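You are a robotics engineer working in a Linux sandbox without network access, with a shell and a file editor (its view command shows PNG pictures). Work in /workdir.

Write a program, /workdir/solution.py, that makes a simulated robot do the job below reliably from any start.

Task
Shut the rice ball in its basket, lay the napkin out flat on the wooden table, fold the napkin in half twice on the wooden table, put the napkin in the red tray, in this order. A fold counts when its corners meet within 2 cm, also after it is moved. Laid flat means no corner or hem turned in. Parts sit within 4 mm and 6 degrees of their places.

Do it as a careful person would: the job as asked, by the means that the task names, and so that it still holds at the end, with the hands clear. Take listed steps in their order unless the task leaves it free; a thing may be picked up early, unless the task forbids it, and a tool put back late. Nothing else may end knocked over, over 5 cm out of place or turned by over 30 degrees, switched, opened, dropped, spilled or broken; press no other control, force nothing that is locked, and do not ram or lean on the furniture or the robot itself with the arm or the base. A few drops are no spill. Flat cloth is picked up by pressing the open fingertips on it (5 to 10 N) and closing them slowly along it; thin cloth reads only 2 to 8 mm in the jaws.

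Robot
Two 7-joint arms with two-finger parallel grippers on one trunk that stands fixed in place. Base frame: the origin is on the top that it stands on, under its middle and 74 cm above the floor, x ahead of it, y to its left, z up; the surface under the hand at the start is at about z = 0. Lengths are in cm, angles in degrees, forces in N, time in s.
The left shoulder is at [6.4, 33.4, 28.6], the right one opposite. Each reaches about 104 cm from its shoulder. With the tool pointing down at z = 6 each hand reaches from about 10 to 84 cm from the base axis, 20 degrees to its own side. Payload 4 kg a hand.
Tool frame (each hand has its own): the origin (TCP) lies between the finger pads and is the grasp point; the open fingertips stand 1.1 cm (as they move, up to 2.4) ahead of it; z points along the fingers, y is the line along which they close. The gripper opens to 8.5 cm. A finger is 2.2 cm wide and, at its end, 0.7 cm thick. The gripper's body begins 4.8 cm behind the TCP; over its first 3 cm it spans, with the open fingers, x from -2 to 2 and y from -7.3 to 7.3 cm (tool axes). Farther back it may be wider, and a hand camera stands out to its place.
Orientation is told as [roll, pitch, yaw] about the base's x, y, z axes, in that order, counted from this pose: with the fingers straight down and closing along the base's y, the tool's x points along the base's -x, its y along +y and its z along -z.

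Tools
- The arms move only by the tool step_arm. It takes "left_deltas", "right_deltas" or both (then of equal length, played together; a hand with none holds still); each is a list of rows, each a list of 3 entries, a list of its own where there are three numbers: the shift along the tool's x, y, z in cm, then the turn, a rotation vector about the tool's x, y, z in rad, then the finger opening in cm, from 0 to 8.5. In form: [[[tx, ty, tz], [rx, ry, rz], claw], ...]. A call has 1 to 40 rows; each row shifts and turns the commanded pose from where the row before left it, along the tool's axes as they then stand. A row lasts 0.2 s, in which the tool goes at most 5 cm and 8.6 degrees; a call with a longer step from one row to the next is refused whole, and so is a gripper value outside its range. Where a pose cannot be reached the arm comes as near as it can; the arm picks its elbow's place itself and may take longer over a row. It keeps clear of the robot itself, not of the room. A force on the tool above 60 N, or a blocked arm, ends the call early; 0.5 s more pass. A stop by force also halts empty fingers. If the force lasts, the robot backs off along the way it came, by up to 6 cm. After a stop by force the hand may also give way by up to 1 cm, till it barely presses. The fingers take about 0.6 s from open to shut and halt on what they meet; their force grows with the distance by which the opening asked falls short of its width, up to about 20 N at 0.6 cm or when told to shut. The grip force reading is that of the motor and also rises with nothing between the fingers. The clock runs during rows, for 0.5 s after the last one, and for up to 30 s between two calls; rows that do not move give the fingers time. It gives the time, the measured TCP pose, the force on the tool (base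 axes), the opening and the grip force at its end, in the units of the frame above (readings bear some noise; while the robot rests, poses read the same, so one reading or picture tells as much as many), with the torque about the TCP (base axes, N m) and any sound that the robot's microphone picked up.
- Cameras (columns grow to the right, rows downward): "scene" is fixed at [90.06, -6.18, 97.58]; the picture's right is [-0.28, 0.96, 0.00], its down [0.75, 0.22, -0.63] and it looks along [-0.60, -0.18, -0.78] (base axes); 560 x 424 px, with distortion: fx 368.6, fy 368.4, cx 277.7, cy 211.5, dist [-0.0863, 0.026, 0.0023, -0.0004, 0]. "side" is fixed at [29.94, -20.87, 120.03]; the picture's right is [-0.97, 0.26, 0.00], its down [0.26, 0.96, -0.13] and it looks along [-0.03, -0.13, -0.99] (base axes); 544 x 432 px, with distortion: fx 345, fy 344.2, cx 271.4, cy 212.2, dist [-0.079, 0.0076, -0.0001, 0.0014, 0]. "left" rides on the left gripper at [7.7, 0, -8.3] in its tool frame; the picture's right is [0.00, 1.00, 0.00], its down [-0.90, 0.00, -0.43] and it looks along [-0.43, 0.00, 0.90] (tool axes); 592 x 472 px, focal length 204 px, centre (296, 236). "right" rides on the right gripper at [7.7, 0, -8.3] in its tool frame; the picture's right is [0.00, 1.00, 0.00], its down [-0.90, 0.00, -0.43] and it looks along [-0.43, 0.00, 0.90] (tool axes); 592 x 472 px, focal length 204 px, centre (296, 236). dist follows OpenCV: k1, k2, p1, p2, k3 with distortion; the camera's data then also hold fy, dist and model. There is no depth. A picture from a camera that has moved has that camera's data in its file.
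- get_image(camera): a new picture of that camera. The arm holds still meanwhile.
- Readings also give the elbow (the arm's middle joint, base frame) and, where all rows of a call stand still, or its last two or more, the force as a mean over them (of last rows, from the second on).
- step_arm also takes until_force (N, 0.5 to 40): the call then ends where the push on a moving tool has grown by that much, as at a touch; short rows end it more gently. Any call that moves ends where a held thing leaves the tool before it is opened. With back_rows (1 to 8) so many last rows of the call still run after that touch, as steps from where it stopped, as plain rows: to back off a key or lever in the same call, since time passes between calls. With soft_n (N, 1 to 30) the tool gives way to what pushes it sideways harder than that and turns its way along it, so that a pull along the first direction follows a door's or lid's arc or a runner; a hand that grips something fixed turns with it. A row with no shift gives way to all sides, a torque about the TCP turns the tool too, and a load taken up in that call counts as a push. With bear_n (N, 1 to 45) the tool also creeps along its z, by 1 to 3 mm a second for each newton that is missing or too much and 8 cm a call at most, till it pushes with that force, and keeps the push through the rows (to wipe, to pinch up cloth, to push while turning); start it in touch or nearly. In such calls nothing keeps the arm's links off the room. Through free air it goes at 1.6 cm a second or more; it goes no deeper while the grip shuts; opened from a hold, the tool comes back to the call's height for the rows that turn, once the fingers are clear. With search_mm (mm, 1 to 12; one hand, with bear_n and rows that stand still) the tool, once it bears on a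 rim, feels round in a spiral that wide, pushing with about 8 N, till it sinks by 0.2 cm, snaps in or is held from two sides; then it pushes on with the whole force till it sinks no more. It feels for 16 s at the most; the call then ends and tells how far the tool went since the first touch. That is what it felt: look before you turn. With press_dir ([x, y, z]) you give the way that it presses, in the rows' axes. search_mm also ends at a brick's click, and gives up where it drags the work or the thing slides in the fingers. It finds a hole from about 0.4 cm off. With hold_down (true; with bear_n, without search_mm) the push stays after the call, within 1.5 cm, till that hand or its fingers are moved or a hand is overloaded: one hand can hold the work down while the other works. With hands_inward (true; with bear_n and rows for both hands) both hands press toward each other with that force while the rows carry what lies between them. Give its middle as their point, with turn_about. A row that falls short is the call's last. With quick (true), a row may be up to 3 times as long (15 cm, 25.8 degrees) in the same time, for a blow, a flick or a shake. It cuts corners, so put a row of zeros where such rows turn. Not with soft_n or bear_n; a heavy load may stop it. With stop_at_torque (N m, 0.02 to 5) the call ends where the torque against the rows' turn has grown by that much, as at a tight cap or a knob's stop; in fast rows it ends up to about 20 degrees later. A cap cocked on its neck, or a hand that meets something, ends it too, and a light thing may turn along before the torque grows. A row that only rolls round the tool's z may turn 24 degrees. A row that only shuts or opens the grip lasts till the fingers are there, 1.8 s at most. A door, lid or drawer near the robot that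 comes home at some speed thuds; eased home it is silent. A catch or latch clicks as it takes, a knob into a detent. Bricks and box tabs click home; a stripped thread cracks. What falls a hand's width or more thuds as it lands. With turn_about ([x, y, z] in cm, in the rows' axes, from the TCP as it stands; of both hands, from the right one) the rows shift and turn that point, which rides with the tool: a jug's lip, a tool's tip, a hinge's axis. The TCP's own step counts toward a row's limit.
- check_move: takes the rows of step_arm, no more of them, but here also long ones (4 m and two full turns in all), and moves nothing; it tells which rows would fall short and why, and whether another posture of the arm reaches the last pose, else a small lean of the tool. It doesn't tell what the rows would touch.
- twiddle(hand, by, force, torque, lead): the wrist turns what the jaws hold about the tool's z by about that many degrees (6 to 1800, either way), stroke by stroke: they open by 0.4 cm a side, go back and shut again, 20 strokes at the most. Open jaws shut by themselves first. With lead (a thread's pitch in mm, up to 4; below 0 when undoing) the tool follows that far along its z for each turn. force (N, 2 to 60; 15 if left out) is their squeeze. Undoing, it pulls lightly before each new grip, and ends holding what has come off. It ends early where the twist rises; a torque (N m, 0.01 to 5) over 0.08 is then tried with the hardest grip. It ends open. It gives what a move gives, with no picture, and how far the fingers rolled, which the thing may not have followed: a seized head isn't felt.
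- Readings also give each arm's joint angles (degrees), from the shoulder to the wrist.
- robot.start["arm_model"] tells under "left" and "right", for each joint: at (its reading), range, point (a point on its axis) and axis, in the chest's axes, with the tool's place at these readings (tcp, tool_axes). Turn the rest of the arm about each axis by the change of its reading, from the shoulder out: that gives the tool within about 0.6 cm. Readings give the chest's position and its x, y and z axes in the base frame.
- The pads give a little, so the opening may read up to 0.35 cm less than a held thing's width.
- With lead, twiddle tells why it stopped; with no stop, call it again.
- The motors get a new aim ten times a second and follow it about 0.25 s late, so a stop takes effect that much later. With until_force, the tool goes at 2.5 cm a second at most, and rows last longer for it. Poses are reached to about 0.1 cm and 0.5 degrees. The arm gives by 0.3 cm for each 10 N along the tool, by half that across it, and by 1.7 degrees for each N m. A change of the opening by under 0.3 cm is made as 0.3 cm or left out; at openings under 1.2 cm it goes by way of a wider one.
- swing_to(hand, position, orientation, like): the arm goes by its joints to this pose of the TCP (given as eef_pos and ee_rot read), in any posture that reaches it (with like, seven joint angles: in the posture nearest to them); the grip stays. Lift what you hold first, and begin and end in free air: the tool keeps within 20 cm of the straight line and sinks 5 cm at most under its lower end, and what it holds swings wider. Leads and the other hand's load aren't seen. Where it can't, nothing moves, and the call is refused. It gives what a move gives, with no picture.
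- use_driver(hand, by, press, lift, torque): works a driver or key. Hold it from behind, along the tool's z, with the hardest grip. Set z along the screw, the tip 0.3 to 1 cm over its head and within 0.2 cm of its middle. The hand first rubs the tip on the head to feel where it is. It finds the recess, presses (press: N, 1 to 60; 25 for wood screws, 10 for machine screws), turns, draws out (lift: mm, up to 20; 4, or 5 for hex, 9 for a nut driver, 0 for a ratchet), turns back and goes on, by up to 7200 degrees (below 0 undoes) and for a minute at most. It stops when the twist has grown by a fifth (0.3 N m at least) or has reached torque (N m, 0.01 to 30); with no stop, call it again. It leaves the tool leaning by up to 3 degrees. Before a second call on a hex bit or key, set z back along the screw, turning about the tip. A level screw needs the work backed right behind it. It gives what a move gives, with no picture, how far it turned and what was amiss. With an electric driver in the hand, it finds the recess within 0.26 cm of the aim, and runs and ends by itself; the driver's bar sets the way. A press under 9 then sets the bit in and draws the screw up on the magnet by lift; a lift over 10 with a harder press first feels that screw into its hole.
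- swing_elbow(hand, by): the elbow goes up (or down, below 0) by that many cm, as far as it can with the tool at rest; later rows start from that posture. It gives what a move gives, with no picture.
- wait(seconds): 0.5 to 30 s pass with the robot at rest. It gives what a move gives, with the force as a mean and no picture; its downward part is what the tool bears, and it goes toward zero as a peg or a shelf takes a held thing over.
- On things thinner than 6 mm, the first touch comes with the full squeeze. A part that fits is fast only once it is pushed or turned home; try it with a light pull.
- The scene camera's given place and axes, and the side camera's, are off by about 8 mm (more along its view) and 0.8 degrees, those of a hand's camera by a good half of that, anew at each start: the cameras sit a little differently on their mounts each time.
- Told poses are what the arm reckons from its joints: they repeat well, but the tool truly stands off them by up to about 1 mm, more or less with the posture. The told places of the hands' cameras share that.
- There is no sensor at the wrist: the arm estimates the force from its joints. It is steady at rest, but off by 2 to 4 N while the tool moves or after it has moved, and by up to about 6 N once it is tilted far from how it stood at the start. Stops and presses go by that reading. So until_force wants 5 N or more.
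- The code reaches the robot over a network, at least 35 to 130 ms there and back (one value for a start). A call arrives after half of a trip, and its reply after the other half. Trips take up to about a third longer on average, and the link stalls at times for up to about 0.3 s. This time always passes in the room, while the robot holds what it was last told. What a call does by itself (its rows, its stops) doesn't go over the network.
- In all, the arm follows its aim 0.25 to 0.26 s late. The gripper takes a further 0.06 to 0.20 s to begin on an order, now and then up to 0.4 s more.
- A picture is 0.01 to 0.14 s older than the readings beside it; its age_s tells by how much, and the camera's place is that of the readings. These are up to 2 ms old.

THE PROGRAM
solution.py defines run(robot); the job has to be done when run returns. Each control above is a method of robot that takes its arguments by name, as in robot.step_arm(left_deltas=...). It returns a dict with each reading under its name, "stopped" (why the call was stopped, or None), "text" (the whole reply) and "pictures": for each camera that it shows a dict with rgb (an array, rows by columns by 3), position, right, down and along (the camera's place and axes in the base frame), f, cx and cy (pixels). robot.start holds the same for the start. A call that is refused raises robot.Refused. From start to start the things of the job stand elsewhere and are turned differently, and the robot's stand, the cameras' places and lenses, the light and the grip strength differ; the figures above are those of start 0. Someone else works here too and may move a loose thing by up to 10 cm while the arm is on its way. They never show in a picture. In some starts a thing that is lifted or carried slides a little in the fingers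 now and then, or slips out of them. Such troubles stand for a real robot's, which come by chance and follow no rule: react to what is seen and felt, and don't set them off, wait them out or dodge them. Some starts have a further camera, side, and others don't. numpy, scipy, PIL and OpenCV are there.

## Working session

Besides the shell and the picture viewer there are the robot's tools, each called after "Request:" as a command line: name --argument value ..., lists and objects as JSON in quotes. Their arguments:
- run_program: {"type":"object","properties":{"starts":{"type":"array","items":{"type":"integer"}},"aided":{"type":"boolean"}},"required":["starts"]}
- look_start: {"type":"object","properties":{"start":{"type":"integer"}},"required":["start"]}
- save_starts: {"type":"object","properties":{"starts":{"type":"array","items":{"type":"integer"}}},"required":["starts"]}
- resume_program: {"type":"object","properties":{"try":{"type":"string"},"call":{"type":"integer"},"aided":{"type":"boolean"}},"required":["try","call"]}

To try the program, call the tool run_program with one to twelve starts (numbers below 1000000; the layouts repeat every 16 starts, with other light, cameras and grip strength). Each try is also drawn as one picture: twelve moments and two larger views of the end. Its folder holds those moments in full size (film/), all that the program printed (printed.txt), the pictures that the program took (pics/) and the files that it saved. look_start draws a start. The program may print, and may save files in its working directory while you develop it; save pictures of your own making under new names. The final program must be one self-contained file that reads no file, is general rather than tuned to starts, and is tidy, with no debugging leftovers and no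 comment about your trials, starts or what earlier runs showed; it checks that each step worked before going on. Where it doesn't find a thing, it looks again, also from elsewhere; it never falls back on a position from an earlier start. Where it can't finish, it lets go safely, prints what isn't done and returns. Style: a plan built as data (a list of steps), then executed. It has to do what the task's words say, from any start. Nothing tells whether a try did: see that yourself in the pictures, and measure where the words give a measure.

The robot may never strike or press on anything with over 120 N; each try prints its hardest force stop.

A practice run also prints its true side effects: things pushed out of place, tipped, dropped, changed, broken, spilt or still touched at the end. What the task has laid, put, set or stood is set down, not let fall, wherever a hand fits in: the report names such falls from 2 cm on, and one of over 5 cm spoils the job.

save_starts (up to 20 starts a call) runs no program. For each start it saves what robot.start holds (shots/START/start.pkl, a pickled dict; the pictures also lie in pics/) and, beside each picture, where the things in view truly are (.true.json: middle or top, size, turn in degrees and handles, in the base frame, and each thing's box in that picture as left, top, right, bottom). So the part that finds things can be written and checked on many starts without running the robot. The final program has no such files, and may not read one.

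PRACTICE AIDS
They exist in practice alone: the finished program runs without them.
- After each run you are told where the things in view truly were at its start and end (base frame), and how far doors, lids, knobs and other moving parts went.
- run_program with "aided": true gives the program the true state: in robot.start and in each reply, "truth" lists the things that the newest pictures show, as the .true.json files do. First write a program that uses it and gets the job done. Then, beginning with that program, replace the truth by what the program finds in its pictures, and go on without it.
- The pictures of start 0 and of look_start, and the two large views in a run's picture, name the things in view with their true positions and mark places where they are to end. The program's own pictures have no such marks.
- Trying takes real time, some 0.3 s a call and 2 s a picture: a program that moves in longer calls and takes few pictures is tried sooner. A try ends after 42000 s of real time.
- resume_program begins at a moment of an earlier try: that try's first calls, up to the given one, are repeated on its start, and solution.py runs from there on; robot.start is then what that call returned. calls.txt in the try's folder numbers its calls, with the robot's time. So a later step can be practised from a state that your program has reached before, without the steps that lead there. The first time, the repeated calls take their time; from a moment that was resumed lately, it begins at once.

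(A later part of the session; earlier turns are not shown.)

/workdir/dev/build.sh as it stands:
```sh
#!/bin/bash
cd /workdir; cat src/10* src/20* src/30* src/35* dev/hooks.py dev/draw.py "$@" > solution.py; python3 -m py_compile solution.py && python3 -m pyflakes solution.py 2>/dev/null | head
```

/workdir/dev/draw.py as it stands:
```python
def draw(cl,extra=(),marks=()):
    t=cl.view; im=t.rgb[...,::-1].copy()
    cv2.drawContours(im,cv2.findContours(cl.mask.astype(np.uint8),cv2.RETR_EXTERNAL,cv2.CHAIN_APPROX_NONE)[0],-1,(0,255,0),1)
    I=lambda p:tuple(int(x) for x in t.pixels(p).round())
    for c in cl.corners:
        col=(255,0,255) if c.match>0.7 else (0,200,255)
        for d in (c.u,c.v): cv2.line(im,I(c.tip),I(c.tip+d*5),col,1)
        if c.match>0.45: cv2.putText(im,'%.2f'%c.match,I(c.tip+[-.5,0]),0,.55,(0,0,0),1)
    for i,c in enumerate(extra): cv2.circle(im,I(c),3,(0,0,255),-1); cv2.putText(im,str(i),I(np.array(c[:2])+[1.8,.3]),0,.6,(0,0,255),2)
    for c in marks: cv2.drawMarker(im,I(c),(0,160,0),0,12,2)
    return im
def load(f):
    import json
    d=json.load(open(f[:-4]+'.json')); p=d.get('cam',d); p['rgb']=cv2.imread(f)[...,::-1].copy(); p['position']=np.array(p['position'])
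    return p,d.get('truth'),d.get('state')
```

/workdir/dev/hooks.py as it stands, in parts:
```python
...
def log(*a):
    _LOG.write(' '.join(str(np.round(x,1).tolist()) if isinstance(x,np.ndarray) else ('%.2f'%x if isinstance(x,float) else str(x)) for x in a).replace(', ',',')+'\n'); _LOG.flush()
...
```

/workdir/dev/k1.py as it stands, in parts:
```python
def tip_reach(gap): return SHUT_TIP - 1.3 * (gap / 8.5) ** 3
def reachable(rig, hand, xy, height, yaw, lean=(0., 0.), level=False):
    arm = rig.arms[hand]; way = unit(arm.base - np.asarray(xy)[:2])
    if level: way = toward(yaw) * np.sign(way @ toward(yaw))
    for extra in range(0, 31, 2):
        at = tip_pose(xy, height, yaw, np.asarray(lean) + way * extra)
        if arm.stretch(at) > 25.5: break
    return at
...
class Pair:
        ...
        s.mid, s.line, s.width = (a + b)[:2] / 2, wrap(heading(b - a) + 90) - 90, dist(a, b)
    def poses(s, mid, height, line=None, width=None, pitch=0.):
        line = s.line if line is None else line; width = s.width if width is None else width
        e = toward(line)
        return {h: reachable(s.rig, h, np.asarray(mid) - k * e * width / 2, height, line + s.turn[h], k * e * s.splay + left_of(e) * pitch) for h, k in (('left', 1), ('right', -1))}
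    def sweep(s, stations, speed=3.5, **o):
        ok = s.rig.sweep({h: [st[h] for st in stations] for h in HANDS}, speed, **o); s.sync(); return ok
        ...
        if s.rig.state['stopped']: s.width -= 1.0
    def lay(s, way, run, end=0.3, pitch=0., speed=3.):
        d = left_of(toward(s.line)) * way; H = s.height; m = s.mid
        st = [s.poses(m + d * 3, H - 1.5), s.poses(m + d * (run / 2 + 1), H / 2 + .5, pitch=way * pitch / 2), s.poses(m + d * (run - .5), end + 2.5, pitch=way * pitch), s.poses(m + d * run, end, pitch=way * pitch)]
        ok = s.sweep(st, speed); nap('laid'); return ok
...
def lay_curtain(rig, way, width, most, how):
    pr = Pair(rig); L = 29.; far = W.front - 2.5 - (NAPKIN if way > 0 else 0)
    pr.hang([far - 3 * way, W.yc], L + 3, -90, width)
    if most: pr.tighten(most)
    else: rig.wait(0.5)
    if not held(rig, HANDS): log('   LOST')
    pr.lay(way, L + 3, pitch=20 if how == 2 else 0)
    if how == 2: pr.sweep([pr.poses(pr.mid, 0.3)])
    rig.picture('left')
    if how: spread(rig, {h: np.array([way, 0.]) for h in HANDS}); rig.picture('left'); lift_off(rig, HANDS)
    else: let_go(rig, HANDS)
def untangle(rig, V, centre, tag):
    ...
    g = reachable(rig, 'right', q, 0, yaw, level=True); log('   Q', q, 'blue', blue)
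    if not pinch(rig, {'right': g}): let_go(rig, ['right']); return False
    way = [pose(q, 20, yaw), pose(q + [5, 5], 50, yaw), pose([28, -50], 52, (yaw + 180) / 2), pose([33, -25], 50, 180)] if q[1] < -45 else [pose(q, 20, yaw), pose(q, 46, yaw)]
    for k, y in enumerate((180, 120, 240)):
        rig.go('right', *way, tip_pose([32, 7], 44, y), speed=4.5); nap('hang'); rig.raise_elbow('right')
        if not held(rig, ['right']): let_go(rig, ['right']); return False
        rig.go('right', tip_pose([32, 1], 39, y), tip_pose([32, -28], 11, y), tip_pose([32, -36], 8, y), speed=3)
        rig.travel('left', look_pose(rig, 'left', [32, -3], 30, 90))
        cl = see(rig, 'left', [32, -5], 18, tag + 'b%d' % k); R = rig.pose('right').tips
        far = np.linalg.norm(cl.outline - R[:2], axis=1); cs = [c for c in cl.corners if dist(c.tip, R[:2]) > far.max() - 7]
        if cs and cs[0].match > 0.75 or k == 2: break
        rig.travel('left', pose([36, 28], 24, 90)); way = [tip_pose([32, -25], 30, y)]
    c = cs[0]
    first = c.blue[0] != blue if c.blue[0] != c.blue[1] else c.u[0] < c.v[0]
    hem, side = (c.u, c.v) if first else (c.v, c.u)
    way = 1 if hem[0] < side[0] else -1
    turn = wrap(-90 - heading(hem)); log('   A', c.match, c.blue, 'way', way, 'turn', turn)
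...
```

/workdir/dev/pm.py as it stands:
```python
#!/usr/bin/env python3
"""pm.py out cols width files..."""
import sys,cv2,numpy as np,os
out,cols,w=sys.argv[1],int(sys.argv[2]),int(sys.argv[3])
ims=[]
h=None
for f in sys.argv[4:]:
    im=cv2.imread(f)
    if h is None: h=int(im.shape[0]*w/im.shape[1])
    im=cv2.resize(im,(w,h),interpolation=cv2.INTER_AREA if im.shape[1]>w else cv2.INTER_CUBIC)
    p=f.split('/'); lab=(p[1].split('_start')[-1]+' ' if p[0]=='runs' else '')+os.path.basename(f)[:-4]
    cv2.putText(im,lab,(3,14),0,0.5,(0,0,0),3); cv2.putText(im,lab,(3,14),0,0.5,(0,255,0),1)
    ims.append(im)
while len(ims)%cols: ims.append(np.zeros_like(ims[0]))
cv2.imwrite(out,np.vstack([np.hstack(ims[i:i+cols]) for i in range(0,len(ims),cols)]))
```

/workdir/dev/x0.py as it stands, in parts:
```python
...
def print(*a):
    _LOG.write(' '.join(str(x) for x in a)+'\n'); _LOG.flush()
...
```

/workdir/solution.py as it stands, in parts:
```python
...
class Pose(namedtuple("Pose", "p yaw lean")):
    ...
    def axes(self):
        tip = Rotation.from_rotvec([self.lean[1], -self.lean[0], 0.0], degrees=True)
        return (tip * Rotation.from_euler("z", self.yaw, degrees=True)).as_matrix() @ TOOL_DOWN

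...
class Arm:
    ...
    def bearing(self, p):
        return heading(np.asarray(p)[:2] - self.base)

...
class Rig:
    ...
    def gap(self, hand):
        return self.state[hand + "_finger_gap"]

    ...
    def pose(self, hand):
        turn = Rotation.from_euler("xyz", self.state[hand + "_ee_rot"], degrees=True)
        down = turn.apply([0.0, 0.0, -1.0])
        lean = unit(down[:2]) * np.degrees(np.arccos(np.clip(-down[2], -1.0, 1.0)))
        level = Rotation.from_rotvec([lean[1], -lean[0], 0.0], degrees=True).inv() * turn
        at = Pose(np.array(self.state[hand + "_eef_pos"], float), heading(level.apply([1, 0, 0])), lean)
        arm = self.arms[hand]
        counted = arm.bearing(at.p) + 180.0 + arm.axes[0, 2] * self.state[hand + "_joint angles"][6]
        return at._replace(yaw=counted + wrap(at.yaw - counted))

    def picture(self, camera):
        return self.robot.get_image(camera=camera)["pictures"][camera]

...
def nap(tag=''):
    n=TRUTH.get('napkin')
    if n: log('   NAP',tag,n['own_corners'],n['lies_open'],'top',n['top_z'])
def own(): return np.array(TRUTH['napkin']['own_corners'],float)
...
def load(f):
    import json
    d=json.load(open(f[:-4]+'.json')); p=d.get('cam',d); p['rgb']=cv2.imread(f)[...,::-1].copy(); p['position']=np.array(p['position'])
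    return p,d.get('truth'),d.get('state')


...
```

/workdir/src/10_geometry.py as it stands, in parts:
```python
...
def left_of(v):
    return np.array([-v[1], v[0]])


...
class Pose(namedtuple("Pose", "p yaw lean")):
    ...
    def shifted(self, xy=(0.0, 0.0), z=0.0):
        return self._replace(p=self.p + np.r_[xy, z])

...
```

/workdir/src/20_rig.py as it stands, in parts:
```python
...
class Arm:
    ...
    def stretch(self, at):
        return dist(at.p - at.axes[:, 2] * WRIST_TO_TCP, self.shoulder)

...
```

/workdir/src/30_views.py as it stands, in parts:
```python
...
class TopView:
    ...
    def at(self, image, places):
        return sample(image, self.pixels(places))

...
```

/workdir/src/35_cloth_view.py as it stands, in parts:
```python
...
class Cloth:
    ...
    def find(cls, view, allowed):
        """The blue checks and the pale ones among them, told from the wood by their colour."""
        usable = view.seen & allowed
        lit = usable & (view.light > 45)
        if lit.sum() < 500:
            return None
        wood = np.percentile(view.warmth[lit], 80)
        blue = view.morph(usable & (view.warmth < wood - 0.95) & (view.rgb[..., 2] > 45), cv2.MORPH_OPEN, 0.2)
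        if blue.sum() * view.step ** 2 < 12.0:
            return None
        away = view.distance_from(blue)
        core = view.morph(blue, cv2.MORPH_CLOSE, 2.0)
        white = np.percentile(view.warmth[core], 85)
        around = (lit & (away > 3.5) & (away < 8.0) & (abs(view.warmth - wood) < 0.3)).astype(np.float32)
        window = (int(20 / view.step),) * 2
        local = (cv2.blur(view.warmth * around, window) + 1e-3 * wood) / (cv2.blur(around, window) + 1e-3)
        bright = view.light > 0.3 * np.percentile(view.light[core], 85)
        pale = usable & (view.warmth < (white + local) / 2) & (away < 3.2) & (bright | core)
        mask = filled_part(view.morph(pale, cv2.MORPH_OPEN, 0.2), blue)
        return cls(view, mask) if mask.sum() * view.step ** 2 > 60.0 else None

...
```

```bash
cd /workdir && cat > dev/mock.py <<'E'
"""Kinematic stand-in that only exercises code paths: mock.py start"""
import pickle,sys,json,os,copy,numpy as np,cv2
from scipy.spatial.transform import Rotation as R
n=int(sys.argv[1]); src=open('/workdir/solution.py').read()
st=pickle.load(open('/workdir/shots/%d/start.pkl'%n,'rb'))
things={t['name']:t for f in ('scene','left','right') for t in json.load(open('/workdir/shots/%d/pics/000_%s.true.json'%(n,f)))['things']}
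os.makedirs('/tmp/mock',exist_ok=True); os.chdir('/tmp/mock'); os.system('rm -f /tmp/mock/*')
G={}; exec(compile(src,'solution.py','exec'),G)
D=np.diag([-1.,1,-1])
class Robot:
    class Refused(Exception): pass
    def __init__(s):
        s.s={k:v for k,v in st.items() if k!='pictures'}; s.start=dict(st,truth=list(things.values())); s.c=np.array(things['napkin']['centre'][:2]); s.a=0.; s.n=0
        s.arms={h:G['Arm'](st,h) for h in ('left','right')}
    def out(s):
        s.s['time_s']+=0.5; nap=things['napkin']; c,si=np.cos(s.a),np.sin(s.a)
        nap['own_corners']=[[*(s.c+17.5*np.array([c*a-si*b,si*a+c*b])).round(1).tolist(),0.1] for a,b in ((1,1),(-1,1),(-1,-1),(1,-1))]; nap['centre']=[*s.c,0]; nap['lies_open']=1.0 if s.s['time_s']>150 else 0.5
        return dict(copy.deepcopy(s.s),stopped=None,text='',truth=list(things.values()),pictures={})
    def put(s,h,p,M):
        s.s[h+'_eef_pos']=list(map(float,p)); s.s[h+'_ee_rot']=R.from_matrix(M@D).as_euler('xyz',degrees=True).tolist()
        a=s.arms[h]; b=a.bearing(p-M[:,2]*31); yaw=np.degrees(np.arctan2(-M[1,0],-M[0,0])); j=(yaw-b)%360-180
        if abs(j)>172: print('WRIST STOP',h,np.round(p),round(yaw),'call',s.n)
        if np.linalg.norm(p-M[:,2]*31-a.shoulder)<24.5: print('TOO NEAR',h,np.round(p),'call',s.n)
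        s.s[h+'_joint angles']=[0]*6+[j*a.axes[0,2]]; s.s[h+'_elbow']=[*(a.base+0.3*((p-M[:,2]*31)[:2]-a.base)),60]
    def get(s,h): return np.array(s.s[h+'_eef_pos']),R.from_euler('xyz',s.s[h+'_ee_rot'],degrees=True).as_matrix()@D
    def step_arm(s,left_deltas=None,right_deltas=None,**o):
        s.n+=1; json.dumps([left_deltas,right_deltas,o])
        if left_deltas and right_deltas: assert len(left_deltas)==len(right_deltas)
        for h,rows in (('left',left_deltas),('right',right_deltas)):
            if not rows: continue
            assert 1<=len(rows)<=40; p,M=s.get(h)
            for t,r,g in rows:
                assert np.linalg.norm(t)<=5 and np.linalg.norm(r)<=np.radians(8.6) and 0<=g<=8.5,(t,r,g)
                p=p+M@t; M=M@R.from_rotvec(r).as_matrix(); s.put(h,p,M)
                if h=='right' and g==0 and p[2]>40: s.c=np.array([35.,-4])
            s.s[h+'_finger_gap']=max(g,0.2)
        if 'bear_n' in o: assert 1<=o['bear_n']<=45
        s.s['time_s']+=0.2*len(left_deltas or right_deltas); return s.out()
    def swing_to(s,hand,position,orientation,like=None):
        s.n+=1; print('swing',hand,'call',s.n); s.put(hand,np.array(position),R.from_euler('xyz',orientation,degrees=True).as_matrix()@D); s.s['time_s']+=6; return s.out()
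    def swing_elbow(s,hand,by): s.n+=1; return s.out()
    def wait(s,seconds): s.n+=1; assert seconds>=.5; return s.out()
    def get_image(s,camera):
        s.n+=1; pic=dict(st['pictures'][camera])
        if camera in ('left','right'):
            p,M=s.get(camera); A=np.array([[0,1,0],[-.9026,0,-.4305],[-.4305,0,.9026]])@M.T; c=p+M@[7.7,0,-8.3]
            v,u=np.mgrid[0:472,0:592]; d=np.stack([(u-296)/204,(v-236)/204,np.ones(u.shape)],-1)@A; P=c+d*(-c[2]/np.minimum(d[...,2:],-1e-3))
            q=(P[...,:2]-s.c+17.5)/1.75; ins=((q>0)&(q<20)).all(-1); k=(q//1%2).sum(-1).astype(int)
            im=np.where(ins[...,None],np.array([[235,232,225],[185,185,200],[70,95,175]])[k],[215,175,125]).astype(np.uint8)
            pic.update(rgb=cv2.GaussianBlur(im,(0,0),.7),position=c,right=A[0],down=A[1],along=A[2])
        return dict(s.out(),pictures={camera:pic})
r=Robot(); G['run'](r); print('done',r.s['time_s'],r.n)
E
for s in 0 5 11; do python3 dev/mock.py $s 2>&1 | uniq | tail -14; done; grep -v '^#\|NAP' /tmp/mock/log.txt | cut -c1-150 | head -50
```

```text
swing left call 1
Traceback (most recent call last):
  File "/workdir/dev/mock.py", line 52, in <module>
    r=Robot(); G['run'](r); print('done',r.s['time_s'],r.n)
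               ~~~~~~~~^^^
  File "solution.py", line 692, in run
    elif k<3: untangle(rig,V,centre,'u%d'%k)
              ~~~~~~~~^^^^^^^^^^^^^^^^^^^^^^
  File "solution.py", line 619, in untangle
    far = np.linalg.norm(cl.outline - R[:2], axis=1); cs = [c for c in cl.corners if dist(c.tip, R[:2]) > far.max() - 7]
                         ^^^^^^^^^^
AttributeError: 'NoneType' object has no attribute 'outline'
swing left call 1
Traceback (most recent call last):
  File "/workdir/dev/mock.py", line 52, in <module>
    r=Robot(); G['run'](r); print('done',r.s['time_s'],r.n)
               ~~~~~~~~^^^
  File "solution.py", line 692, in run
    elif k<3: untangle(rig,V,centre,'u%d'%k)
              ~~~~~~~~^^^^^^^^^^^^^^^^^^^^^^
  File "solution.py", line 619, in untangle
    far = np.linalg.norm(cl.outline - R[:2], axis=1); cs = [c for c in cl.corners if dist(c.tip, R[:2]) > far.max() - 7]
                         ^^^^^^^^^^
AttributeError: 'NoneType' object has no attribute 'outline'
swing left call 1
Traceback (most recent call last):
  File "/workdir/dev/mock.py", line 52, in <module>
    r=Robot(); G['run'](r); print('done',r.s['time_s'],r.n)
               ~~~~~~~~^^^
  File "solution.py", line 692, in run
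    elif k<3: untangle(rig,V,centre,'u%d'%k)
              ~~~~~~~~^^^^^^^^^^^^^^^^^^^^^^
  File "solution.py", line 619, in untangle
    far = np.linalg.norm(cl.outline - R[:2], axis=1); cs = [c for c in cl.corners if dist(c.tip, R[:2]) > far.max() - 7]
                         ^^^^^^^^^^
AttributeError: 'NoneType' object has no attribute 'outline'
VARIANT 11 {'Q': 'P','q': 12,'R': 2,'A': 'P','op': 6.5,'pitch': -25}
   TRAY [31.5,-5.9,1.0] 81.00
   SEE u0a area 0.97 [(0.94,(0,1)),(0.91,(1,1)),(0.66,(1,0)),(0.55,(1,1))]
   Q [4.6,-66.5] blue 1
   PINCH [0.2] bias [0.0]
```

```bash
cd /workdir && sed -i "s/cl = see(rig, 'left', \[32, -5\], 18/cl = see(rig, 'left', [32, -5], 22/" dev/k1.py && sed -i 's/np.percentile(view.warmth\[lit\], 80)/np.percentile(view.warmth[lit], 85)/' src/35_cloth_view.py && sed -i "s/s.c=np.array(\[35.,-4\])/s.c=np.array([things['wooden table']['top'][0]+19,-4])/" dev/mock.py && dev/build.sh dev/k1.py dev/e7.py; for s in 0 5 11; do python3 dev/mock.py $s 2>&1 | uniq | tail -14; done; grep -v '^#\|NAP' /tmp/mock/log.txt | cut -c1-150 | head -50
```

```text
TOO NEAR right [ 21. -17.   3.] call 63
TOO NEAR right [ 20. -17.   3.] call 63
TOO NEAR right [ 20. -17.   4.] call 65
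TOO NEAR right [ 20. -17.   6.] call 65
TOO NEAR right [ 22. -17.   3.] call 78
TOO NEAR right [ 21. -17.   3.] call 78
TOO NEAR right [ 20. -17.   3.] call 78
TOO NEAR right [ 20. -17.   4.] call 80
TOO NEAR right [ 20. -17.   6.] call 80
WRIST STOP left [35. 12.  3.] -27 call 98
WRIST STOP left [35. 12.  3.] -35 call 98
WRIST STOP left [47. -2.  3.] -34 call 120
WRIST STOP left [47. -2.  3.] -42 call 120
done 251.70000000000005 133
TOO NEAR right [ 20. -17.   4.] call 59
TOO NEAR right [ 20. -17.   6.] call 59
TOO NEAR left [20. 13.  3.] call 83
TOO NEAR right [ 22. -17.   3.] call 83
TOO NEAR right [ 21. -17.   3.] call 83
TOO NEAR right [ 20. -17.   3.] call 83
TOO NEAR right [ 20. -17.   4.] call 85
TOO NEAR right [ 20. -17.   6.] call 85
WRIST STOP left [35. 12.  3.] -27 call 103
WRIST STOP left [35. 12.  3.] -35 call 103
swing left call 117
WRIST STOP left [47. -2.  3.] -34 call 126
WRIST STOP left [47. -2.  3.] -42 call 126
done 269.3 139
TOO NEAR right [ 15. -21.   3.] call 56
TOO NEAR right [ 15. -21.   4.] call 58
TOO NEAR right [ 15. -21.   6.] call 58
TOO NEAR right [ 17. -21.   3.] call 82
TOO NEAR right [ 16. -21.   3.] call 82
TOO NEAR right [ 15. -21.   3.] call 82
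TOO NEAR right [ 15. -21.   4.] call 84
TOO NEAR right [ 15. -21.   6.] call 84
swing left call 101
WRIST STOP left [30. 12.  3.] -34 call 104
WRIST STOP left [30. 12.  3.] -42 call 104
WRIST STOP left [44. -2.  3.] -35 call 126
WRIST STOP left [44. -2.  3.] -43 call 127
done 271.90000000000003 139
VARIANT 11 {'Q': 'P','q': 12,'R': 2,'A': 'P','op': 6.5,'pitch': -25}
   TRAY [31.5,-5.9,1.0] 81.00
   SEE u0a area 0.97 [(0.94,(0,1)),(0.91,(1,1)),(0.66,(1,0)),(0.55,(1,1))]
   Q [4.6,-66.5] blue 1
   PINCH [0.2] bias [0.0]
   SEE u0b0 area 0.99 [(0.95,(0,1)),(0.94,(0,0)),(0.93,(1,0)),(0.92,(1,1))]
   A 0.95 (0,1) way 1 turn 0.10
   PINCH [0.2] bias [0.0]
   TIGHT from 50.63 to 38.00 most 38 None [0.2,0.2] [array([0.,0.,0.]),array([0.,0.,0.])]
   SEE u0c area 1.00 [(0.94,(1,0)),(0.93,(0,0)),(0.93,(0,1)),(0.92,(1,1))]
   D 0.93 (0,1)
   PINCH [0.2] bias [0.0]
   TIGHT from 26.00 to 32.50 most 32.50 None [0.2,0.2] [array([0.,0.,0.]),array([0.,0.,0.])]
   SEE o0 area 1.00 [(0.94,(0,1)),(0.94,(0,0)),(0.93,(1,0)),(0.92,(1,1))]
   FLAT? 0.50 [35.0,35.0,35.0,35.0] top 5.50
   AGAIN 0.94 0.94 way -1
   PINCH [0.2,0.2] bias [0.0,0.0]
   SEE o1 area 1.00 [(0.94,(0,1)),(0.94,(0,0)),(0.93,(1,0)),(0.92,(1,1))]
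   FLAT? 0.50 [35.0,35.0,35.0,35.0] top 5.50
   AGAIN 0.94 0.94 way -1
   PINCH [0.2,0.2] bias [0.0,0.0]
   SEE o2 area 1.00 [(0.94,(0,1)),(0.94,(0,0)),(0.93,(1,0)),(0.92,(1,1))]
   FLAT? 0.50 [35.0,35.0,35.0,35.0] top 5.50
   AGAIN 0.94 0.94 way -1
   PINCH [0.2,0.2] bias [0.0,0.0]
   SEE o3 area 1.00 [(0.94,(0,1)),(0.94,(0,0)),(0.93,(1,0)),(0.92,(1,1))]
   FLAT? 1.00 [35.0,35.0,35.0,35.0] top 5.50
FLAT True 86
   PINCH [0.2,0.2] bias [0.0,0.0]
   HELD [0.2,0.2]
   SEE f1 area 1.00 [(0.95,(1,0)),(0.94,(1,1)),(0.94,(0,0)),(0.93,(0,1))]
   MISS fold1 [35.0,35.0] top 5.50
   PINCH [0.2,0.2] bias [0.0,0.0]
   HELD [0.2,0.2]
   SEE f2 area 0.47 [(0.95,(1,0)),(0.68,(1,1)),(0.56,(0,1)),(0.24,(1,1))]
   MISS fold2 [35.0,49.5,35.0,35.0,49.5,35.0] top 5.50
   TRAY [31.5,-5.9,1.0] 81.00
   PINCH [0.2,0.2] bias [0.0,0.0]
   HELD [0.2,0.2]
   SEE f3 area 0.37 [(0.94,(1,1)),(0.42,(1,1)),(0.37,(1,1)),(0.03,(1,1))]
   MISS tray [35.0,49.5,35.0,35.0,49.5,35.0] top 5.50
real 2.05
```

```bash
cd /workdir && python3 - <<'E'
s=open('dev/k1.py').read()
s=s.replace("def reachable(rig, hand, xy, height, yaw, lean=(0., 0.), level=False):","def reachable(rig, hand, xy, height, yaw, lean=(0., 0.), level=False, beyond=(0., 0.)):")
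s=s.replace("if arm.stretch(at) > 25.5: break","if min(arm.stretch(at), arm.stretch(at.shifted(beyond))) > 25.5: break")
s=s.replace("def poses(s, mid, height, line=None, width=None, pitch=0.):","def poses(s, mid, height, line=None, width=None, pitch=0., **o):")
s=s.replace("k * e * s.splay + left_of(e) * pitch) for h","k * e * s.splay + left_of(e) * pitch, **o) for h")
s=s.replace("end + 2.5, pitch=way * pitch), s.poses(m + d * run, end, pitch=way * pitch)]","end + 2.5, pitch=way * pitch, **o), s.poses(m + d * run, end, pitch=way * pitch, **o)]")
s=s.replace("def lay(s, way, run, end=0.3, pitch=0., speed=3.):","def lay(s, way, run, end=0.3, pitch=0., speed=3., **o):")
s=s.replace("pr.lay(way, L + 3, pitch=20 if how == 2 else 0)","o = dict(level=True, beyond=(4.5 * way, 0.)); pr.lay(way, L + 3, pitch=20 if how == 2 else 0, **o)")
s=s.replace("pr.sweep([pr.poses(pr.mid, 0.3)])","pr.sweep([pr.poses(pr.mid, 0.3, **o)])")
open('dev/k1.py','w').write(s)
E
dev/build.sh dev/k1.py dev/e7.py; for s in 0 11; do python3 dev/mock.py $s 2>&1 | uniq | tail -8; done
```

```text
swing left call 1
WRIST STOP left [35. 12.  3.] -26 call 98
WRIST STOP left [35. 12.  3.] -34 call 98
WRIST STOP left [47. -2.  3.] -34 call 120
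WRIST STOP left [47. -2.  3.] -42 call 120
done 251.50000000000006 133
swing left call 1
swing left call 101
WRIST STOP left [30. 12.  3.] -34 call 104
WRIST STOP left [30. 12.  3.] -42 call 104
WRIST STOP left [44. -2.  3.] -35 call 126
WRIST STOP left [44. -2.  3.] -43 call 127
done 272.1000000000001 139
```

Request:
run_program --starts '[0,1,2,3,4,5,6,7,8,9,10,11]' --aided true

```text
start 0: the program ran to its end; ended at 293 s after 121 calls; force stops 0; side effects: rice tray was pushed out of place; picture: runs/008_start0/film.png
truly, at the start (base frame, cm): rice basket middle [42.8, -52.2, 4.0], turned 108.0 degrees; sticky rice ball middle [53.8, -67.6, 2.8], turned 100.0 degrees; woven lid middle [36.8, -77.9, 3.7], turned -43.0 degrees; napkin middle [16.2, -72.6, 1.8], its own corners [[19.8, -67.7, 0.1], [25.5, -76.9, 1.8], [16.2, -82.4, 0.1], [0.8, -65.4, 0.2]], 35% lying open; wooden table top [16.5, -22.5, 0.0], turned -90.0 degrees; rice tray top [35.7, 5.5, 0.4], turned 95.0 degrees; rice board middle [45.1, -74.0, 0.5], turned 78.0 degrees; red tray middle [35.7, 5.5, 1.0], turned 95.0 degrees
truly, at the end (base frame, cm): rice basket middle [42.8, -52.2, 4.0], turned 108.0 degrees; sticky rice ball middle [53.8, -67.6, 2.8], turned 100.0 degrees; woven lid middle [36.8, -77.9, 3.7], turned -43.0 degrees; napkin middle [36.4, -8.3, 1.1], its own corners [[31.7, -9.7, 0.2], [31.8, 1.4, 0.1], [27.4, -6.2, 1.1], [25.7, -16.8, 0.1]], 25% lying open; wooden table top [16.5, -22.5, 0.0], turned -90.0 degrees; rice tray top [35.9, 14.0, 0.4], turned 90.0 degrees; red tray middle [35.9, 14.0, 1.0], turned 90.0 degrees

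start 1: the program ran to its end; ended at 315 s after 125 calls; force stops 0; side effects: rice tray was pushed out of place; picture: runs/008_start1/film.png
truly, at the start (base frame, cm): rice basket middle [45.5, -45.8, 4.0], turned -148.0 degrees; sticky rice ball middle [55.3, -66.9, 2.2], turned -6.0 degrees; woven lid middle [43.1, -77.4, 3.6], turned -57.0 degrees; napkin middle [18.8, -71.6, 1.8], its own corners [[21.5, -67.8, 0.1], [28.6, -72.0, 2.2], [21.7, -83.9, 0.1], [6.1, -66.1, 0.1]], 37% lying open; wooden table top [16.5, -17.5, 0.0], turned -90.0 degrees; rice tray top [38.3, 9.1, 0.4], turned 78.0 degrees; red tray middle [38.3, 9.1, 1.0], turned 78.0 degrees; rice board middle [47.2, -65.7, 0.5], turned 82.0 degrees
truly, at the end (base frame, cm): rice basket middle [45.5, -45.8, 4.0], turned -148.0 degrees; sticky rice ball middle [55.3, -66.9, 2.2], turned -6.0 degrees; woven lid middle [43.1, -77.4, 3.6], turned -57.0 degrees; napkin middle [47.8, -4.5, 0.7], its own corners [[49.3, 19.4, 0.1], [36.9, -6.0, 2.5], [56.5, -15.5, -5.6], [37.1, -10.9, 0.1]], 39% lying open; wooden table top [16.5, -17.5, 0.0], turned -90.0 degrees; rice tray top [35.9, 37.5, 0.4], turned 90.0 degrees; red tray middle [35.9, 37.5, 1.0], turned 90.0 degrees

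start 2: the program crashed; ended at 71 s after 24 calls; force stops 0; side effects: rice tray was pushed out of place; napkin is still touched; picture: runs/008_start2/film.png
truly, at the start (base frame, cm): rice basket middle [43.6, -55.7, 4.0], turned 107.0 degrees; sticky rice ball middle [36.9, -66.2, 2.2], turned 1.0 degrees; woven lid middle [37.5, -85.1, 3.6], turned 150.0 degrees; napkin middle [15.5, -86.2, 1.7], its own corners [[20.6, -82.9, 0.1], [25.5, -90.4, 0.8], [16.0, -95.5, 0.1], [3.2, -81.4, 0.1]], 33% lying open; wooden table top [16.5, -27.5, 0.0], turned -90.0 degrees; rice tray top [37.8, -6.6, 0.4], turned 113.0 degrees; red tray middle [37.8, -6.6, 1.0], turned 113.0 degrees
truly, at the end (base frame, cm): rice basket middle [43.6, -55.7, 4.0], turned 107.0 degrees; sticky rice ball middle [36.9, -66.2, 2.2], turned 1.0 degrees; woven lid middle [37.5, -85.1, 3.6], turned 150.0 degrees; napkin middle [31.7, -27.4, 2.2], its own corners [[29.0, -22.2, 2.3], [34.4, -14.1, 0.1], [33.9, -15.3, 0.3], [25.0, -31.2, 1.0]], 24% lying open; wooden table top [16.5, -27.5, 0.0], turned -90.0 degrees; rice tray top [36.4, 27.5, 0.4], turned 90.0 degrees; red tray middle [36.4, 27.5, 1.0], turned 90.0 degrees; rice board middle [45.8, -77.3, 0.5], turned 90.0 degrees
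Traceback (most recent call last):
  File "solution.py", line 692, in run
    elif k<3: untangle(rig,V,centre,'u%d'%k)
              ~~~~~~~~^^^^^^^^^^^^^^^^^^^^^^
  File "solution.py", line 619, in untangle
    far = np.linalg.norm(cl.outline - R[:2], axis=1); cs = [c for c in cl.corners if dist(c.tip, R[:2]) > far.max() - 7]
                         ^^^^^^^^^^
AttributeError: 'NoneType' object has no attribute 'outline'

start 3: the program ran to its end; ended at 308 s after 128 calls; force stops 0; side effects: rice tray was pushed out of place; picture: runs/008_start3/film.png
truly, at the start (base frame, cm): rice basket middle [45.6, -49.8, 4.0], turned -93.0 degrees; sticky rice ball middle [44.6, -64.0, 3.2], turned -109.0 degrees; woven lid middle [38.7, -77.8, 3.9], turned 124.0 degrees; napkin middle [20.2, -77.7, 1.7], its own corners [[24.9, -76.5, 0.1], [29.3, -81.7, 1.8], [21.9, -93.3, 0.1], [5.9, -72.1, 0.1]], 34% lying open; wooden table top [16.5, -22.5, 0.0], turned -90.0 degrees; rice tray top [35.6, 5.2, 0.4], turned 79.0 degrees; rice board middle [41.5, -69.5, 0.5], turned 90.0 degrees; red tray middle [35.6, 5.2, 1.0], turned 79.0 degrees
truly, at the end (base frame, cm): rice basket middle [45.6, -49.8, 4.0], turned -93.0 degrees; sticky rice ball middle [44.6, -64.0, 3.2], turned -109.0 degrees; woven lid middle [38.7, -77.8, 3.9], turned 124.0 degrees; napkin middle [29.7, 0.4, 2.8], its own corners [[26.2, -6.2, 0.1], [31.7, -5.7, 0.1], [32.6, -4.9, 0.3], [36.4, -5.4, 0.1]], 15% lying open; wooden table top [16.5, -22.5, 0.0], turned -90.0 degrees; rice tray top [36.0, 14.0, 0.4], turned 90.0 degrees; red tray middle [36.0, 14.0, 1.0], turned 90.0 degrees

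start 4: the program ran to its end; ended at 263 s after 119 calls; force stops 0; side effects: rice tray tipped; rice tray was pushed out of place; rice tray was dropped, not set down; picture: runs/008_start4/film.png
truly, at the start (base frame, cm): rice basket middle [45.1, -48.1, 4.0], turned -150.0 degrees; sticky rice ball middle [50.7, -67.6, 3.2], turned 161.0 degrees; woven lid middle [36.3, -75.2, 3.6], turned -65.0 degrees; napkin middle [14.9, -74.9, 1.8], its own corners [[19.9, -73.4, 0.1], [23.1, -81.4, 1.1], [11.9, -81.0, 0.1], [7.9, -62.1, 0.1]], 28% lying open; wooden table top [16.5, -22.5, 0.0], turned -90.0 degrees; rice tray top [36.0, -0.3, 0.4], turned 79.0 degrees; rice board middle [46.0, -71.7, 0.5], turned 74.0 degrees; red tray middle [36.0, -0.3, 1.0], turned 79.0 degrees
truly, at the end (base frame, cm): rice basket middle [45.1, -48.1, 4.0], turned -150.0 degrees; sticky rice ball middle [50.7, -67.6, 3.2], turned 161.0 degrees; woven lid middle [36.3, -75.2, 3.6], turned -65.0 degrees; napkin middle [47.7, -5.2, 1.4], its own corners [[44.6, -17.1, 0.1], [44.4, -5.7, 0.1], [45.7, -7.7, 0.1], [43.7, -17.0, 0.3]], 19% lying open; wooden table top [16.5, -22.5, 0.0], turned -90.0 degrees; rice tray top [52.0, 2.5, -72.4], turned 150.0 degrees

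start 5: the program ran to its end; ended at 257 s after 109 calls; force stops 0; side effects: rice tray was pushed out of place; picture: runs/008_start5/film.png
truly, at the start (base frame, cm): rice basket middle [50.1, -52.0, 4.0], turned 79.0 degrees; sticky rice ball middle [44.7, -42.6, 2.2], turned 94.0 degrees; woven lid middle [44.7, -75.7, 4.0], turned -74.0 degrees; napkin middle [19.9, -77.2, 1.8], its own corners [[23.6, -72.8, 0.1], [30.3, -80.8, 1.0], [21.9, -85.2, 0.1], [5.3, -68.8, 0.1]], 34% lying open; wooden table top [16.5, -22.5, 0.0], turned -90.0 degrees; rice tray top [33.1, 2.4, 0.4], turned 67.0 degrees; red tray middle [33.1, 2.4, 1.0], turned 67.0 degrees; rice board middle [43.1, -69.9, 0.5], turned 85.0 degrees
truly, at the end (base frame, cm): rice basket middle [50.1, -52.0, 4.0], turned 79.0 degrees; sticky rice ball middle [44.7, -42.6, 2.2], turned 94.0 degrees; woven lid middle [44.7, -75.7, 4.0], turned -74.0 degrees; napkin middle [34.3, 2.6, 2.3], its own corners [[29.8, -4.2, 0.1], [27.8, -0.4, 0.1], [28.9, 0.6, 0.7], [31.4, -3.1, 0.4]], 19% lying open; wooden table top [16.5, -22.5, 0.0], turned -90.0 degrees; rice tray top [35.7, 14.0, 0.4], turned 90.0 degrees; red tray middle [35.7, 14.0, 1.0], turned 90.0 degrees

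start 6: the program ran to its end; ended at 222 s after 89 calls; force stops 0; side effects: rice tray was pushed out of place; picture: runs/008_start6/film.png
truly, at the start (base frame, cm): rice basket middle [46.8, -57.5, 4.0], turned 9.0 degrees; sticky rice ball middle [45.7, -91.1, 2.7], turned 2.0 degrees; woven lid middle [34.7, -87.6, 3.5], turned 172.0 degrees; napkin middle [17.7, -86.9, 1.8], its own corners [[21.8, -85.5, 0.1], [27.7, -91.3, 1.3], [16.7, -94.3, 0.1], [7.3, -73.9, 0.1]], 34% lying open; wooden table top [16.5, -27.5, 0.0], turned -90.0 degrees; rice tray top [37.0, -2.8, 0.4], turned 107.0 degrees; red tray middle [37.0, -2.8, 1.0], turned 107.0 degrees
truly, at the end (base frame, cm): rice basket middle [46.8, -57.5, 4.0], turned 9.0 degrees; sticky rice ball middle [45.7, -91.1, 2.7], turned 2.0 degrees; woven lid middle [34.7, -87.6, 3.5], turned 172.0 degrees; napkin middle [30.7, -3.0, 0.6], its own corners [[32.8, 0.7, 0.3], [32.1, 4.5, 0.2], [20.8, -24.8, 0.3], [45.7, -8.7, 0.1]], 53% lying open; wooden table top [16.5, -27.5, 0.0], turned -90.0 degrees; rice tray top [35.8, 27.6, 0.4], turned 90.0 degrees; red tray middle [35.8, 27.6, 1.0], turned 90.0 degrees

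start 7: the program crashed; ended at 54 s after 19 calls; force stops 0; side effects: rice tray was pushed out of place; napkin is still touched; picture: runs/008_start7/film.png
truly, at the start (base frame, cm): rice basket middle [46.9, -50.3, 4.0], turned -159.0 degrees; sticky rice ball middle [43.5, -64.8, 3.2], turned -84.0 degrees; woven lid middle [37.5, -82.7, 3.6], turned 156.0 degrees; napkin middle [11.8, -75.6, 1.5], its own corners [[15.7, -74.7, 0.1], [19.6, -83.1, 0.9], [7.6, -87.1, 0.1], [5.1, -62.4, 0.1]], 31% lying open; wooden table top [16.5, -22.5, 0.0], turned -90.0 degrees; rice tray top [33.0, 5.8, 0.4], turned 71.0 degrees; rice board middle [44.2, -73.2, 0.5], turned 76.0 degrees; red tray middle [33.0, 5.8, 1.0], turned 71.0 degrees
truly, at the end (base frame, cm): rice basket middle [46.9, -50.3, 4.0], turned -159.0 degrees; sticky rice ball middle [43.5, -64.8, 3.2], turned -84.0 degrees; woven lid middle [37.5, -82.7, 3.6], turned 156.0 degrees; napkin middle [32.2, -31.5, 3.5], its own corners [[38.8, -31.8, 2.5], [29.6, -24.7, 1.2], [31.8, -14.5, 0.4], [32.3, -29.8, 0.1]], 26% lying open; wooden table top [16.5, -22.5, 0.0], turned -90.0 degrees; rice tray top [33.0, 32.5, 0.4], turned 90.0 degrees; red tray middle [33.0, 32.5, 1.0], turned 90.0 degrees; rice board middle [44.2, -73.2, 0.5], turned 76.0 degrees
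Traceback (most recent call last):
  File "solution.py", line 692, in run
    elif k<3: untangle(rig,V,centre,'u%d'%k)
              ~~~~~~~~^^^^^^^^^^^^^^^^^^^^^^
  File "solution.py", line 619, in untangle
    far = np.linalg.norm(cl.outline - R[:2], axis=1); cs = [c for c in cl.corners if dist(c.tip, R[:2]) > far.max() - 7]
                         ^^^^^^^^^^
AttributeError: 'NoneType' object has no attribute 'outline'

start 8: the program ran to its end; ended at 285 s after 119 calls; force stops 0; side effects: rice tray was pushed out of place; picture: runs/008_start8/film.png
truly, at the start (base frame, cm): rice basket middle [43.1, -49.0, 4.0], turned 123.0 degrees; sticky rice ball middle [48.7, -63.7, 3.2], turned 20.0 degrees; woven lid middle [40.3, -83.8, 3.6], turned 51.0 degrees; napkin middle [21.2, -77.9, 1.6], its own corners [[25.7, -77.8, 0.1], [26.7, -87.9, 1.8], [17.1, -89.8, 0.1], [12.7, -62.8, 0.3]], 36% lying open; wooden table top [16.5, -22.5, 0.0], turned -90.0 degrees; rice tray top [35.8, 3.7, 0.4], turned 58.0 degrees; red tray middle [35.8, 3.7, 1.0], turned 58.0 degrees; rice board middle [43.3, -70.4, 0.5], turned 82.0 degrees
truly, at the end (base frame, cm): rice basket middle [43.1, -49.0, 4.0], turned 123.0 degrees; sticky rice ball middle [48.7, -63.7, 3.2], turned 20.0 degrees; woven lid middle [40.3, -83.8, 3.6], turned 51.0 degrees; napkin middle [40.2, 8.0, 2.3], its own corners [[36.1, 20.1, 0.5], [28.4, 11.7, 0.8], [35.5, -7.5, 0.4], [32.1, 9.7, 0.9]], 25% lying open; wooden table top [16.5, -22.5, 0.0], turned -90.0 degrees; rice tray top [36.0, 14.0, 0.4], turned 90.0 degrees; red tray middle [36.0, 14.0, 1.0], turned 90.0 degrees

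start 9: the program ran to its end; ended at 203 s after 86 calls; force stops 0; side effects: rice tray was pushed out of place; picture: runs/008_start9/film.png
truly, at the start (base frame, cm): rice basket middle [47.6, -50.3, 4.0], turned 71.0 degrees; sticky rice ball middle [34.3, -62.6, 2.8], turned 140.0 degrees; woven lid middle [42.9, -81.6, 3.7], turned -61.0 degrees; napkin middle [22.9, -78.9, 1.9], its own corners [[25.2, -76.0, 0.1], [30.4, -81.4, 0.1], [21.3, -89.6, 0.1], [10.5, -69.2, 0.1]], 33% lying open; wooden table top [16.5, -22.5, 0.0], turned -90.0 degrees; rice tray top [39.4, 4.1, 0.4], turned 102.0 degrees; rice board middle [41.2, -69.9, 0.5], turned 90.0 degrees; red tray middle [39.4, 4.1, 1.0], turned 102.0 degrees
truly, at the end (base frame, cm): rice basket middle [47.6, -50.3, 4.0], turned 71.0 degrees; sticky rice ball middle [34.3, -62.6, 2.8], turned 140.0 degrees; woven lid middle [42.9, -81.6, 3.7], turned -61.0 degrees; napkin middle [34.3, 0.3, 0.3], its own corners [[26.0, -14.4, 0.1], [18.2, 15.9, 0.2], [49.0, 16.9, 0.1], [45.2, -18.0, 0.1]], 80% lying open; wooden table top [16.5, -22.5, 0.0], turned -90.0 degrees; rice tray top [35.7, 32.4, 0.4], turned 90.0 degrees; red tray middle [35.7, 32.4, 1.0], turned 90.0 degrees

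start 10: the program ran to its end; ended at 340 s after 150 calls; force stops 0; side effects: rice tray was pushed out of place; picture: runs/008_start10/film.png
truly, at the start (base frame, cm): rice basket middle [46.6, -53.7, 4.0], turned -172.0 degrees; sticky rice ball middle [38.7, -68.2, 2.3], turned -171.0 degrees; woven lid middle [38.1, -87.2, 3.6], turned -131.0 degrees; napkin middle [19.4, -83.9, 1.7], its own corners [[22.5, -81.3, 0.1], [30.0, -86.2, 1.6], [20.4, -93.1, 0.1], [5.0, -76.0, 0.1]], 32% lying open; wooden table top [16.5, -27.5, 0.0], turned -90.0 degrees; rice tray top [39.9, -0.4, 0.4], turned 92.0 degrees; red tray middle [39.9, -0.4, 1.0], turned 92.0 degrees
truly, at the end (base frame, cm): rice basket middle [46.6, -53.7, 4.0], turned -172.0 degrees; sticky rice ball middle [38.7, -68.2, 2.3], turned -171.0 degrees; woven lid middle [38.1, -87.2, 3.6], turned -131.0 degrees; napkin middle [33.1, 0.9, 2.3], its own corners [[32.9, -5.4, 0.1], [30.3, -5.4, 0.1], [32.7, -3.7, 0.2], [30.6, -2.6, 0.1]], 15% lying open; wooden table top [16.5, -27.5, 0.0], turned -90.0 degrees; rice tray top [36.0, 13.8, 0.4], turned 90.0 degrees; red tray middle [36.0, 13.8, 1.0], turned 90.0 degrees

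start 11: the program ran to its end; ended at 376 s after 153 calls; force stops 0; side effects: rice tray was pushed out of place; picture: runs/008_start11/film.png
truly, at the start (base frame, cm): rice basket middle [43.1, -51.7, 4.0], turned 162.0 degrees; sticky rice ball middle [46.4, -71.5, 2.2], turned 29.0 degrees; woven lid middle [33.0, -87.1, 3.6], turned -70.0 degrees; napkin middle [10.0, -80.6, 1.8], its own corners [[14.1, -78.3, 0.1], [18.7, -86.1, 0.8], [10.6, -91.1, 0.1], [-2.4, -70.8, 0.1]], 28% lying open; wooden table top [11.5, -27.5, 0.0], turned -90.0 degrees; rice tray top [31.5, -5.9, 0.4], turned 81.0 degrees; red tray middle [31.5, -5.9, 1.0], turned 81.0 degrees; rice board middle [38.7, -76.8, 0.5], turned 96.0 degrees
truly, at the end (base frame, cm): rice basket middle [43.1, -51.7, 4.0], turned 162.0 degrees; sticky rice ball middle [46.4, -71.5, 2.2], turned 29.0 degrees; woven lid middle [33.0, -87.1, 3.6], turned -70.0 degrees; napkin middle [34.5, -3.0, 2.7], its own corners [[32.2, -5.3, 0.1], [33.8, -10.9, 0.1], [35.6, -10.0, 0.4], [35.0, -6.2, 0.4]], 14% lying open; wooden table top [11.5, -27.5, 0.0], turned -90.0 degrees; rice tray top [35.2, 14.4, 0.4], turned 90.0 degrees; red tray middle [35.2, 14.4, 1.0], turned 90.0 degrees
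```

```bash
cd /workdir; cat > dev/sum.sh <<'E'
#!/bin/bash
# sum.sh run pattern
for d in $(ls -d /workdir/runs/$1_start* | sort -V); do echo -n "${d##*start}: "; grep -E "$2" $d/log.txt | sed -E 's/^ +//; s/array//g' | cut -c1-${3:-70} | tr '\n' '|'; echo; done
E
chmod +x dev/sum.sh; dev/sum.sh 008 'VARIANT|FLAT\?|MISS|LOST|AGAIN|real|^   [AD] ' 72 | sed "s/'//g"; python3 dev/pm.py v/b.png 8 240 $(for s in 0 1 3 4 5 6 8 9 10 11; do ls runs/008_start$s/o?.png; done)
```

```text
0: VARIANT 0 {Q: H,q: 9,R: 0,A: P,op: 5,pitch: 0}|A 0.45 (1,1) way 1 turn -0.56|FLAT? 0.66 [33.5,22.3,34.5,13.7] top 2.70|AGAIN 0.91 0.91 way -1|FLAT? 0.92 [34.8,34.2,34.3,32.9] top 2.80|AGAIN 0.88 0.72 way 1|FLAT? 0.98 [34.8,33.3,35.5,34.7] top 1.20|MISS fold1 [0.8,1.2] top 1.60|MISS fold2 [10.7,9.2,14.6,9.5,15.5,1.5] top 3.30|real 1533.61|
1: VARIANT 1 {Q: P,q: 9,R: 1,A: P,op: 5,pitch: -25}|A 0.69 (1,1) way 1 turn -8.80|D 0.73 (1,1)|FLAT? 0.49 [31.1,33.9,22.1,32.8] top 2.80|A 0.56 (1,1) way 1 turn 54.77|FLAT? 0.34 [25.1,30.9,15.6,29.0] top 3.70|A 0.32 (1,0) way 1 turn 25.77|FLAT? 0.39 [32.7,28.4,23.2,20.7] top 4.10|real 2065.71|
2: VARIANT 2 {Q: H,q: 12,R: 2,A: P,op: 6.5,pitch: 0}|
3: VARIANT 3 {Q: P,q: 12,R: 0,A: P,op: 6.5,pitch: -25}|A 0.25 (0,0) way 1 turn 10.38|D 0.46 (1,1)|FLAT? 0.72 [32.0,29.4,24.4,31.8] top 2.50|AGAIN 0.83 0.20 way 1|FLAT? 0.95 [33.8,33.9,34.1,34.2] top 1.90|MISS fold1 [2.9,1.9] top 1.70|MISS fold2 [2.5,1.9,1.3,4.7,4.5,3.5] top 5.00|MISS tray [5.5,6.5,1.2,10.2,4.7,3.8] top 6.70|real 1697.17|
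4: VARIANT 4 {Q: H,q: 9,R: 1,A: D,op: 5,pitch: 0}|A 0.91 (1,0) way -1 turn -41.40|D 0.87 (0,0)|FLAT? 0.90 [34.5,34.3,29.4,34.9] top 2.20|AGAIN 0.79 0.88 way -1|FLAT? 0.97 [34.3,33.9,33.9,34.7] top 1.90|MISS fold1 [0.9,1.9] top 1.70|MISS fold2 [16.1,16.6,1.7,0.8,16.2,16.8] top 5.80|MISS tray [11.4,9.5,2.4,0.9,11.3,9.5] top 5.20|real 1428.44|
5: VARIANT 5 {Q: P,q: 9,R: 2,A: D,op: 5,pitch: -25}|A 0.89 (0,1) way 1 turn 39.24|D 0.92 (0,0)|FLAT? 0.94 [35.1,35.0,33.2,35.5] top 0.90|MISS fold1 [1.9,0.5] top 1.60|MISS fold2 [1.6,2.7,1.1,2.4,3.3,4.2] top 2.00|MISS tray [4.3,4.9,1.6,2.0,4.5,4.5] top 5.20|real 1319.42|
6: VARIANT 6 {Q: H,q: 12,R: 0,A: D,op: 6.5,pitch: 0}|A 0.91 (0,0) way 1 turn 35.27|FLAT? 0.26 [8.6,17.8,5.4,25.4] top 3.70|A 0.25 (1,1) way 1 turn 139.11|D 0.92 (0,0)|FLAT? 0.59 [18.9,5.7,31.5,30.9] top 2.60|AGAIN 0.12 0.62 way -1|FLAT? 0.53 [16.0,3.9,31.4,29.7] top 2.90|real 1555.44|
7: VARIANT 7 {Q: P,q: 12,R: 1,A: D,op: 6.5,pitch: -25}|
8: VARIANT 8 {Q: H,q: 9,R: 2,A: P,op: 5,pitch: 0}|A 0.86 (1,0) way -1 turn -50.69|D 0.90 (0,0)|FLAT? 0.96 [34.5,34.9,34.4,34.6] top 1.00|MISS fold1 [2.5,1.4] top 2.60|MISS fold2 [12.2,21.4,12.2,15.9,8.4,5.6] top 3.50|MISS tray [11.4,27.6,20.5,11.1,4.2,17.5] top 7.20|real 1505.29|
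9: VARIANT 9 {Q: P,q: 9,R: 0,A: P,op: 5,pitch: -25}|A 0.91 (1,0) way 1 turn 51.45|D 0.86 (1,1)|FLAT? 0.87 [32.1,32.1,32.7,35.1] top 2.30|AGAIN 0.89 0.95 way 1|FLAT? 0.88 [31.4,34.0,30.3,34.7] top 2.70|AGAIN 0.73 0.54 way 1|FLAT? 0.84 [28.6,34.0,29.0,35.0] top 1.60|AGAIN 0.47 0.80 way -1|FLAT? 0.80 [19.5,31.3,30.8,35.1] top 2.10|real 1206.09|
10: VARIANT 10 {Q: H,q: 12,R: 1,A: P,op: 6.5,pitch: 0}|A 0.89 (0,0) way 1 turn 57.85|D 0.76 (1,0)|FLAT? 0.84 [34.0,26.5,34.9,30.0] top 2.20|AGAIN 0.79 0.90 way 1|FLAT? 0.85 [34.0,27.1,35.1,28.9] top 2.60|AGAIN 0.70 0.71 way -1|FLAT? 0.92 [34.8,31.7,34.2,35.0] top 1.70|AGAIN 0.68 0.89 way 1|FLAT? 0.87 [34.1,25.8,35.0,34.0] top 1.90|MISS fold1 [1.8,6.2] top 2.20|MISS fold2 [4.6,5.1,3.3,6.4,5.8,2.9] top 3.40|MISS tray [2.6,1.7,2.9,3.6,2.8,2.4] top 5.70|real 1745.57|
11: VARIANT 11 {Q: P,q: 12,R: 2,A: P,op: 6.5,pitch: -25}|A 0.90 (1,0) way -1 turn -63.18|D 0.84 (0,0)|FLAT? 0.94 [34.5,35.0,31.4,31.6] top 2.00|AGAIN 0.83 0.93 way -1|FLAT? 0.96 [33.5,35.3,31.8,34.7] top 1.60|AGAIN 0.83 0.86 way -1|FLAT? 0.94 [34.0,34.7,31.9,32.1] top 1.70|AGAIN 0.66 0.93 way 1|FLAT? 0.91 [35.0,35.4,31.6,32.3] top 2.90|MISS fold1 [0.8,1.7] top 1.90|MISS fold2 [5.9,6.9,2.9,3.8,2.6,3.2] top 2.10|MISS tray [5.8,5.8,2.0,3.0,4.9,3.8] top 8.90|real 1837.39|
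```

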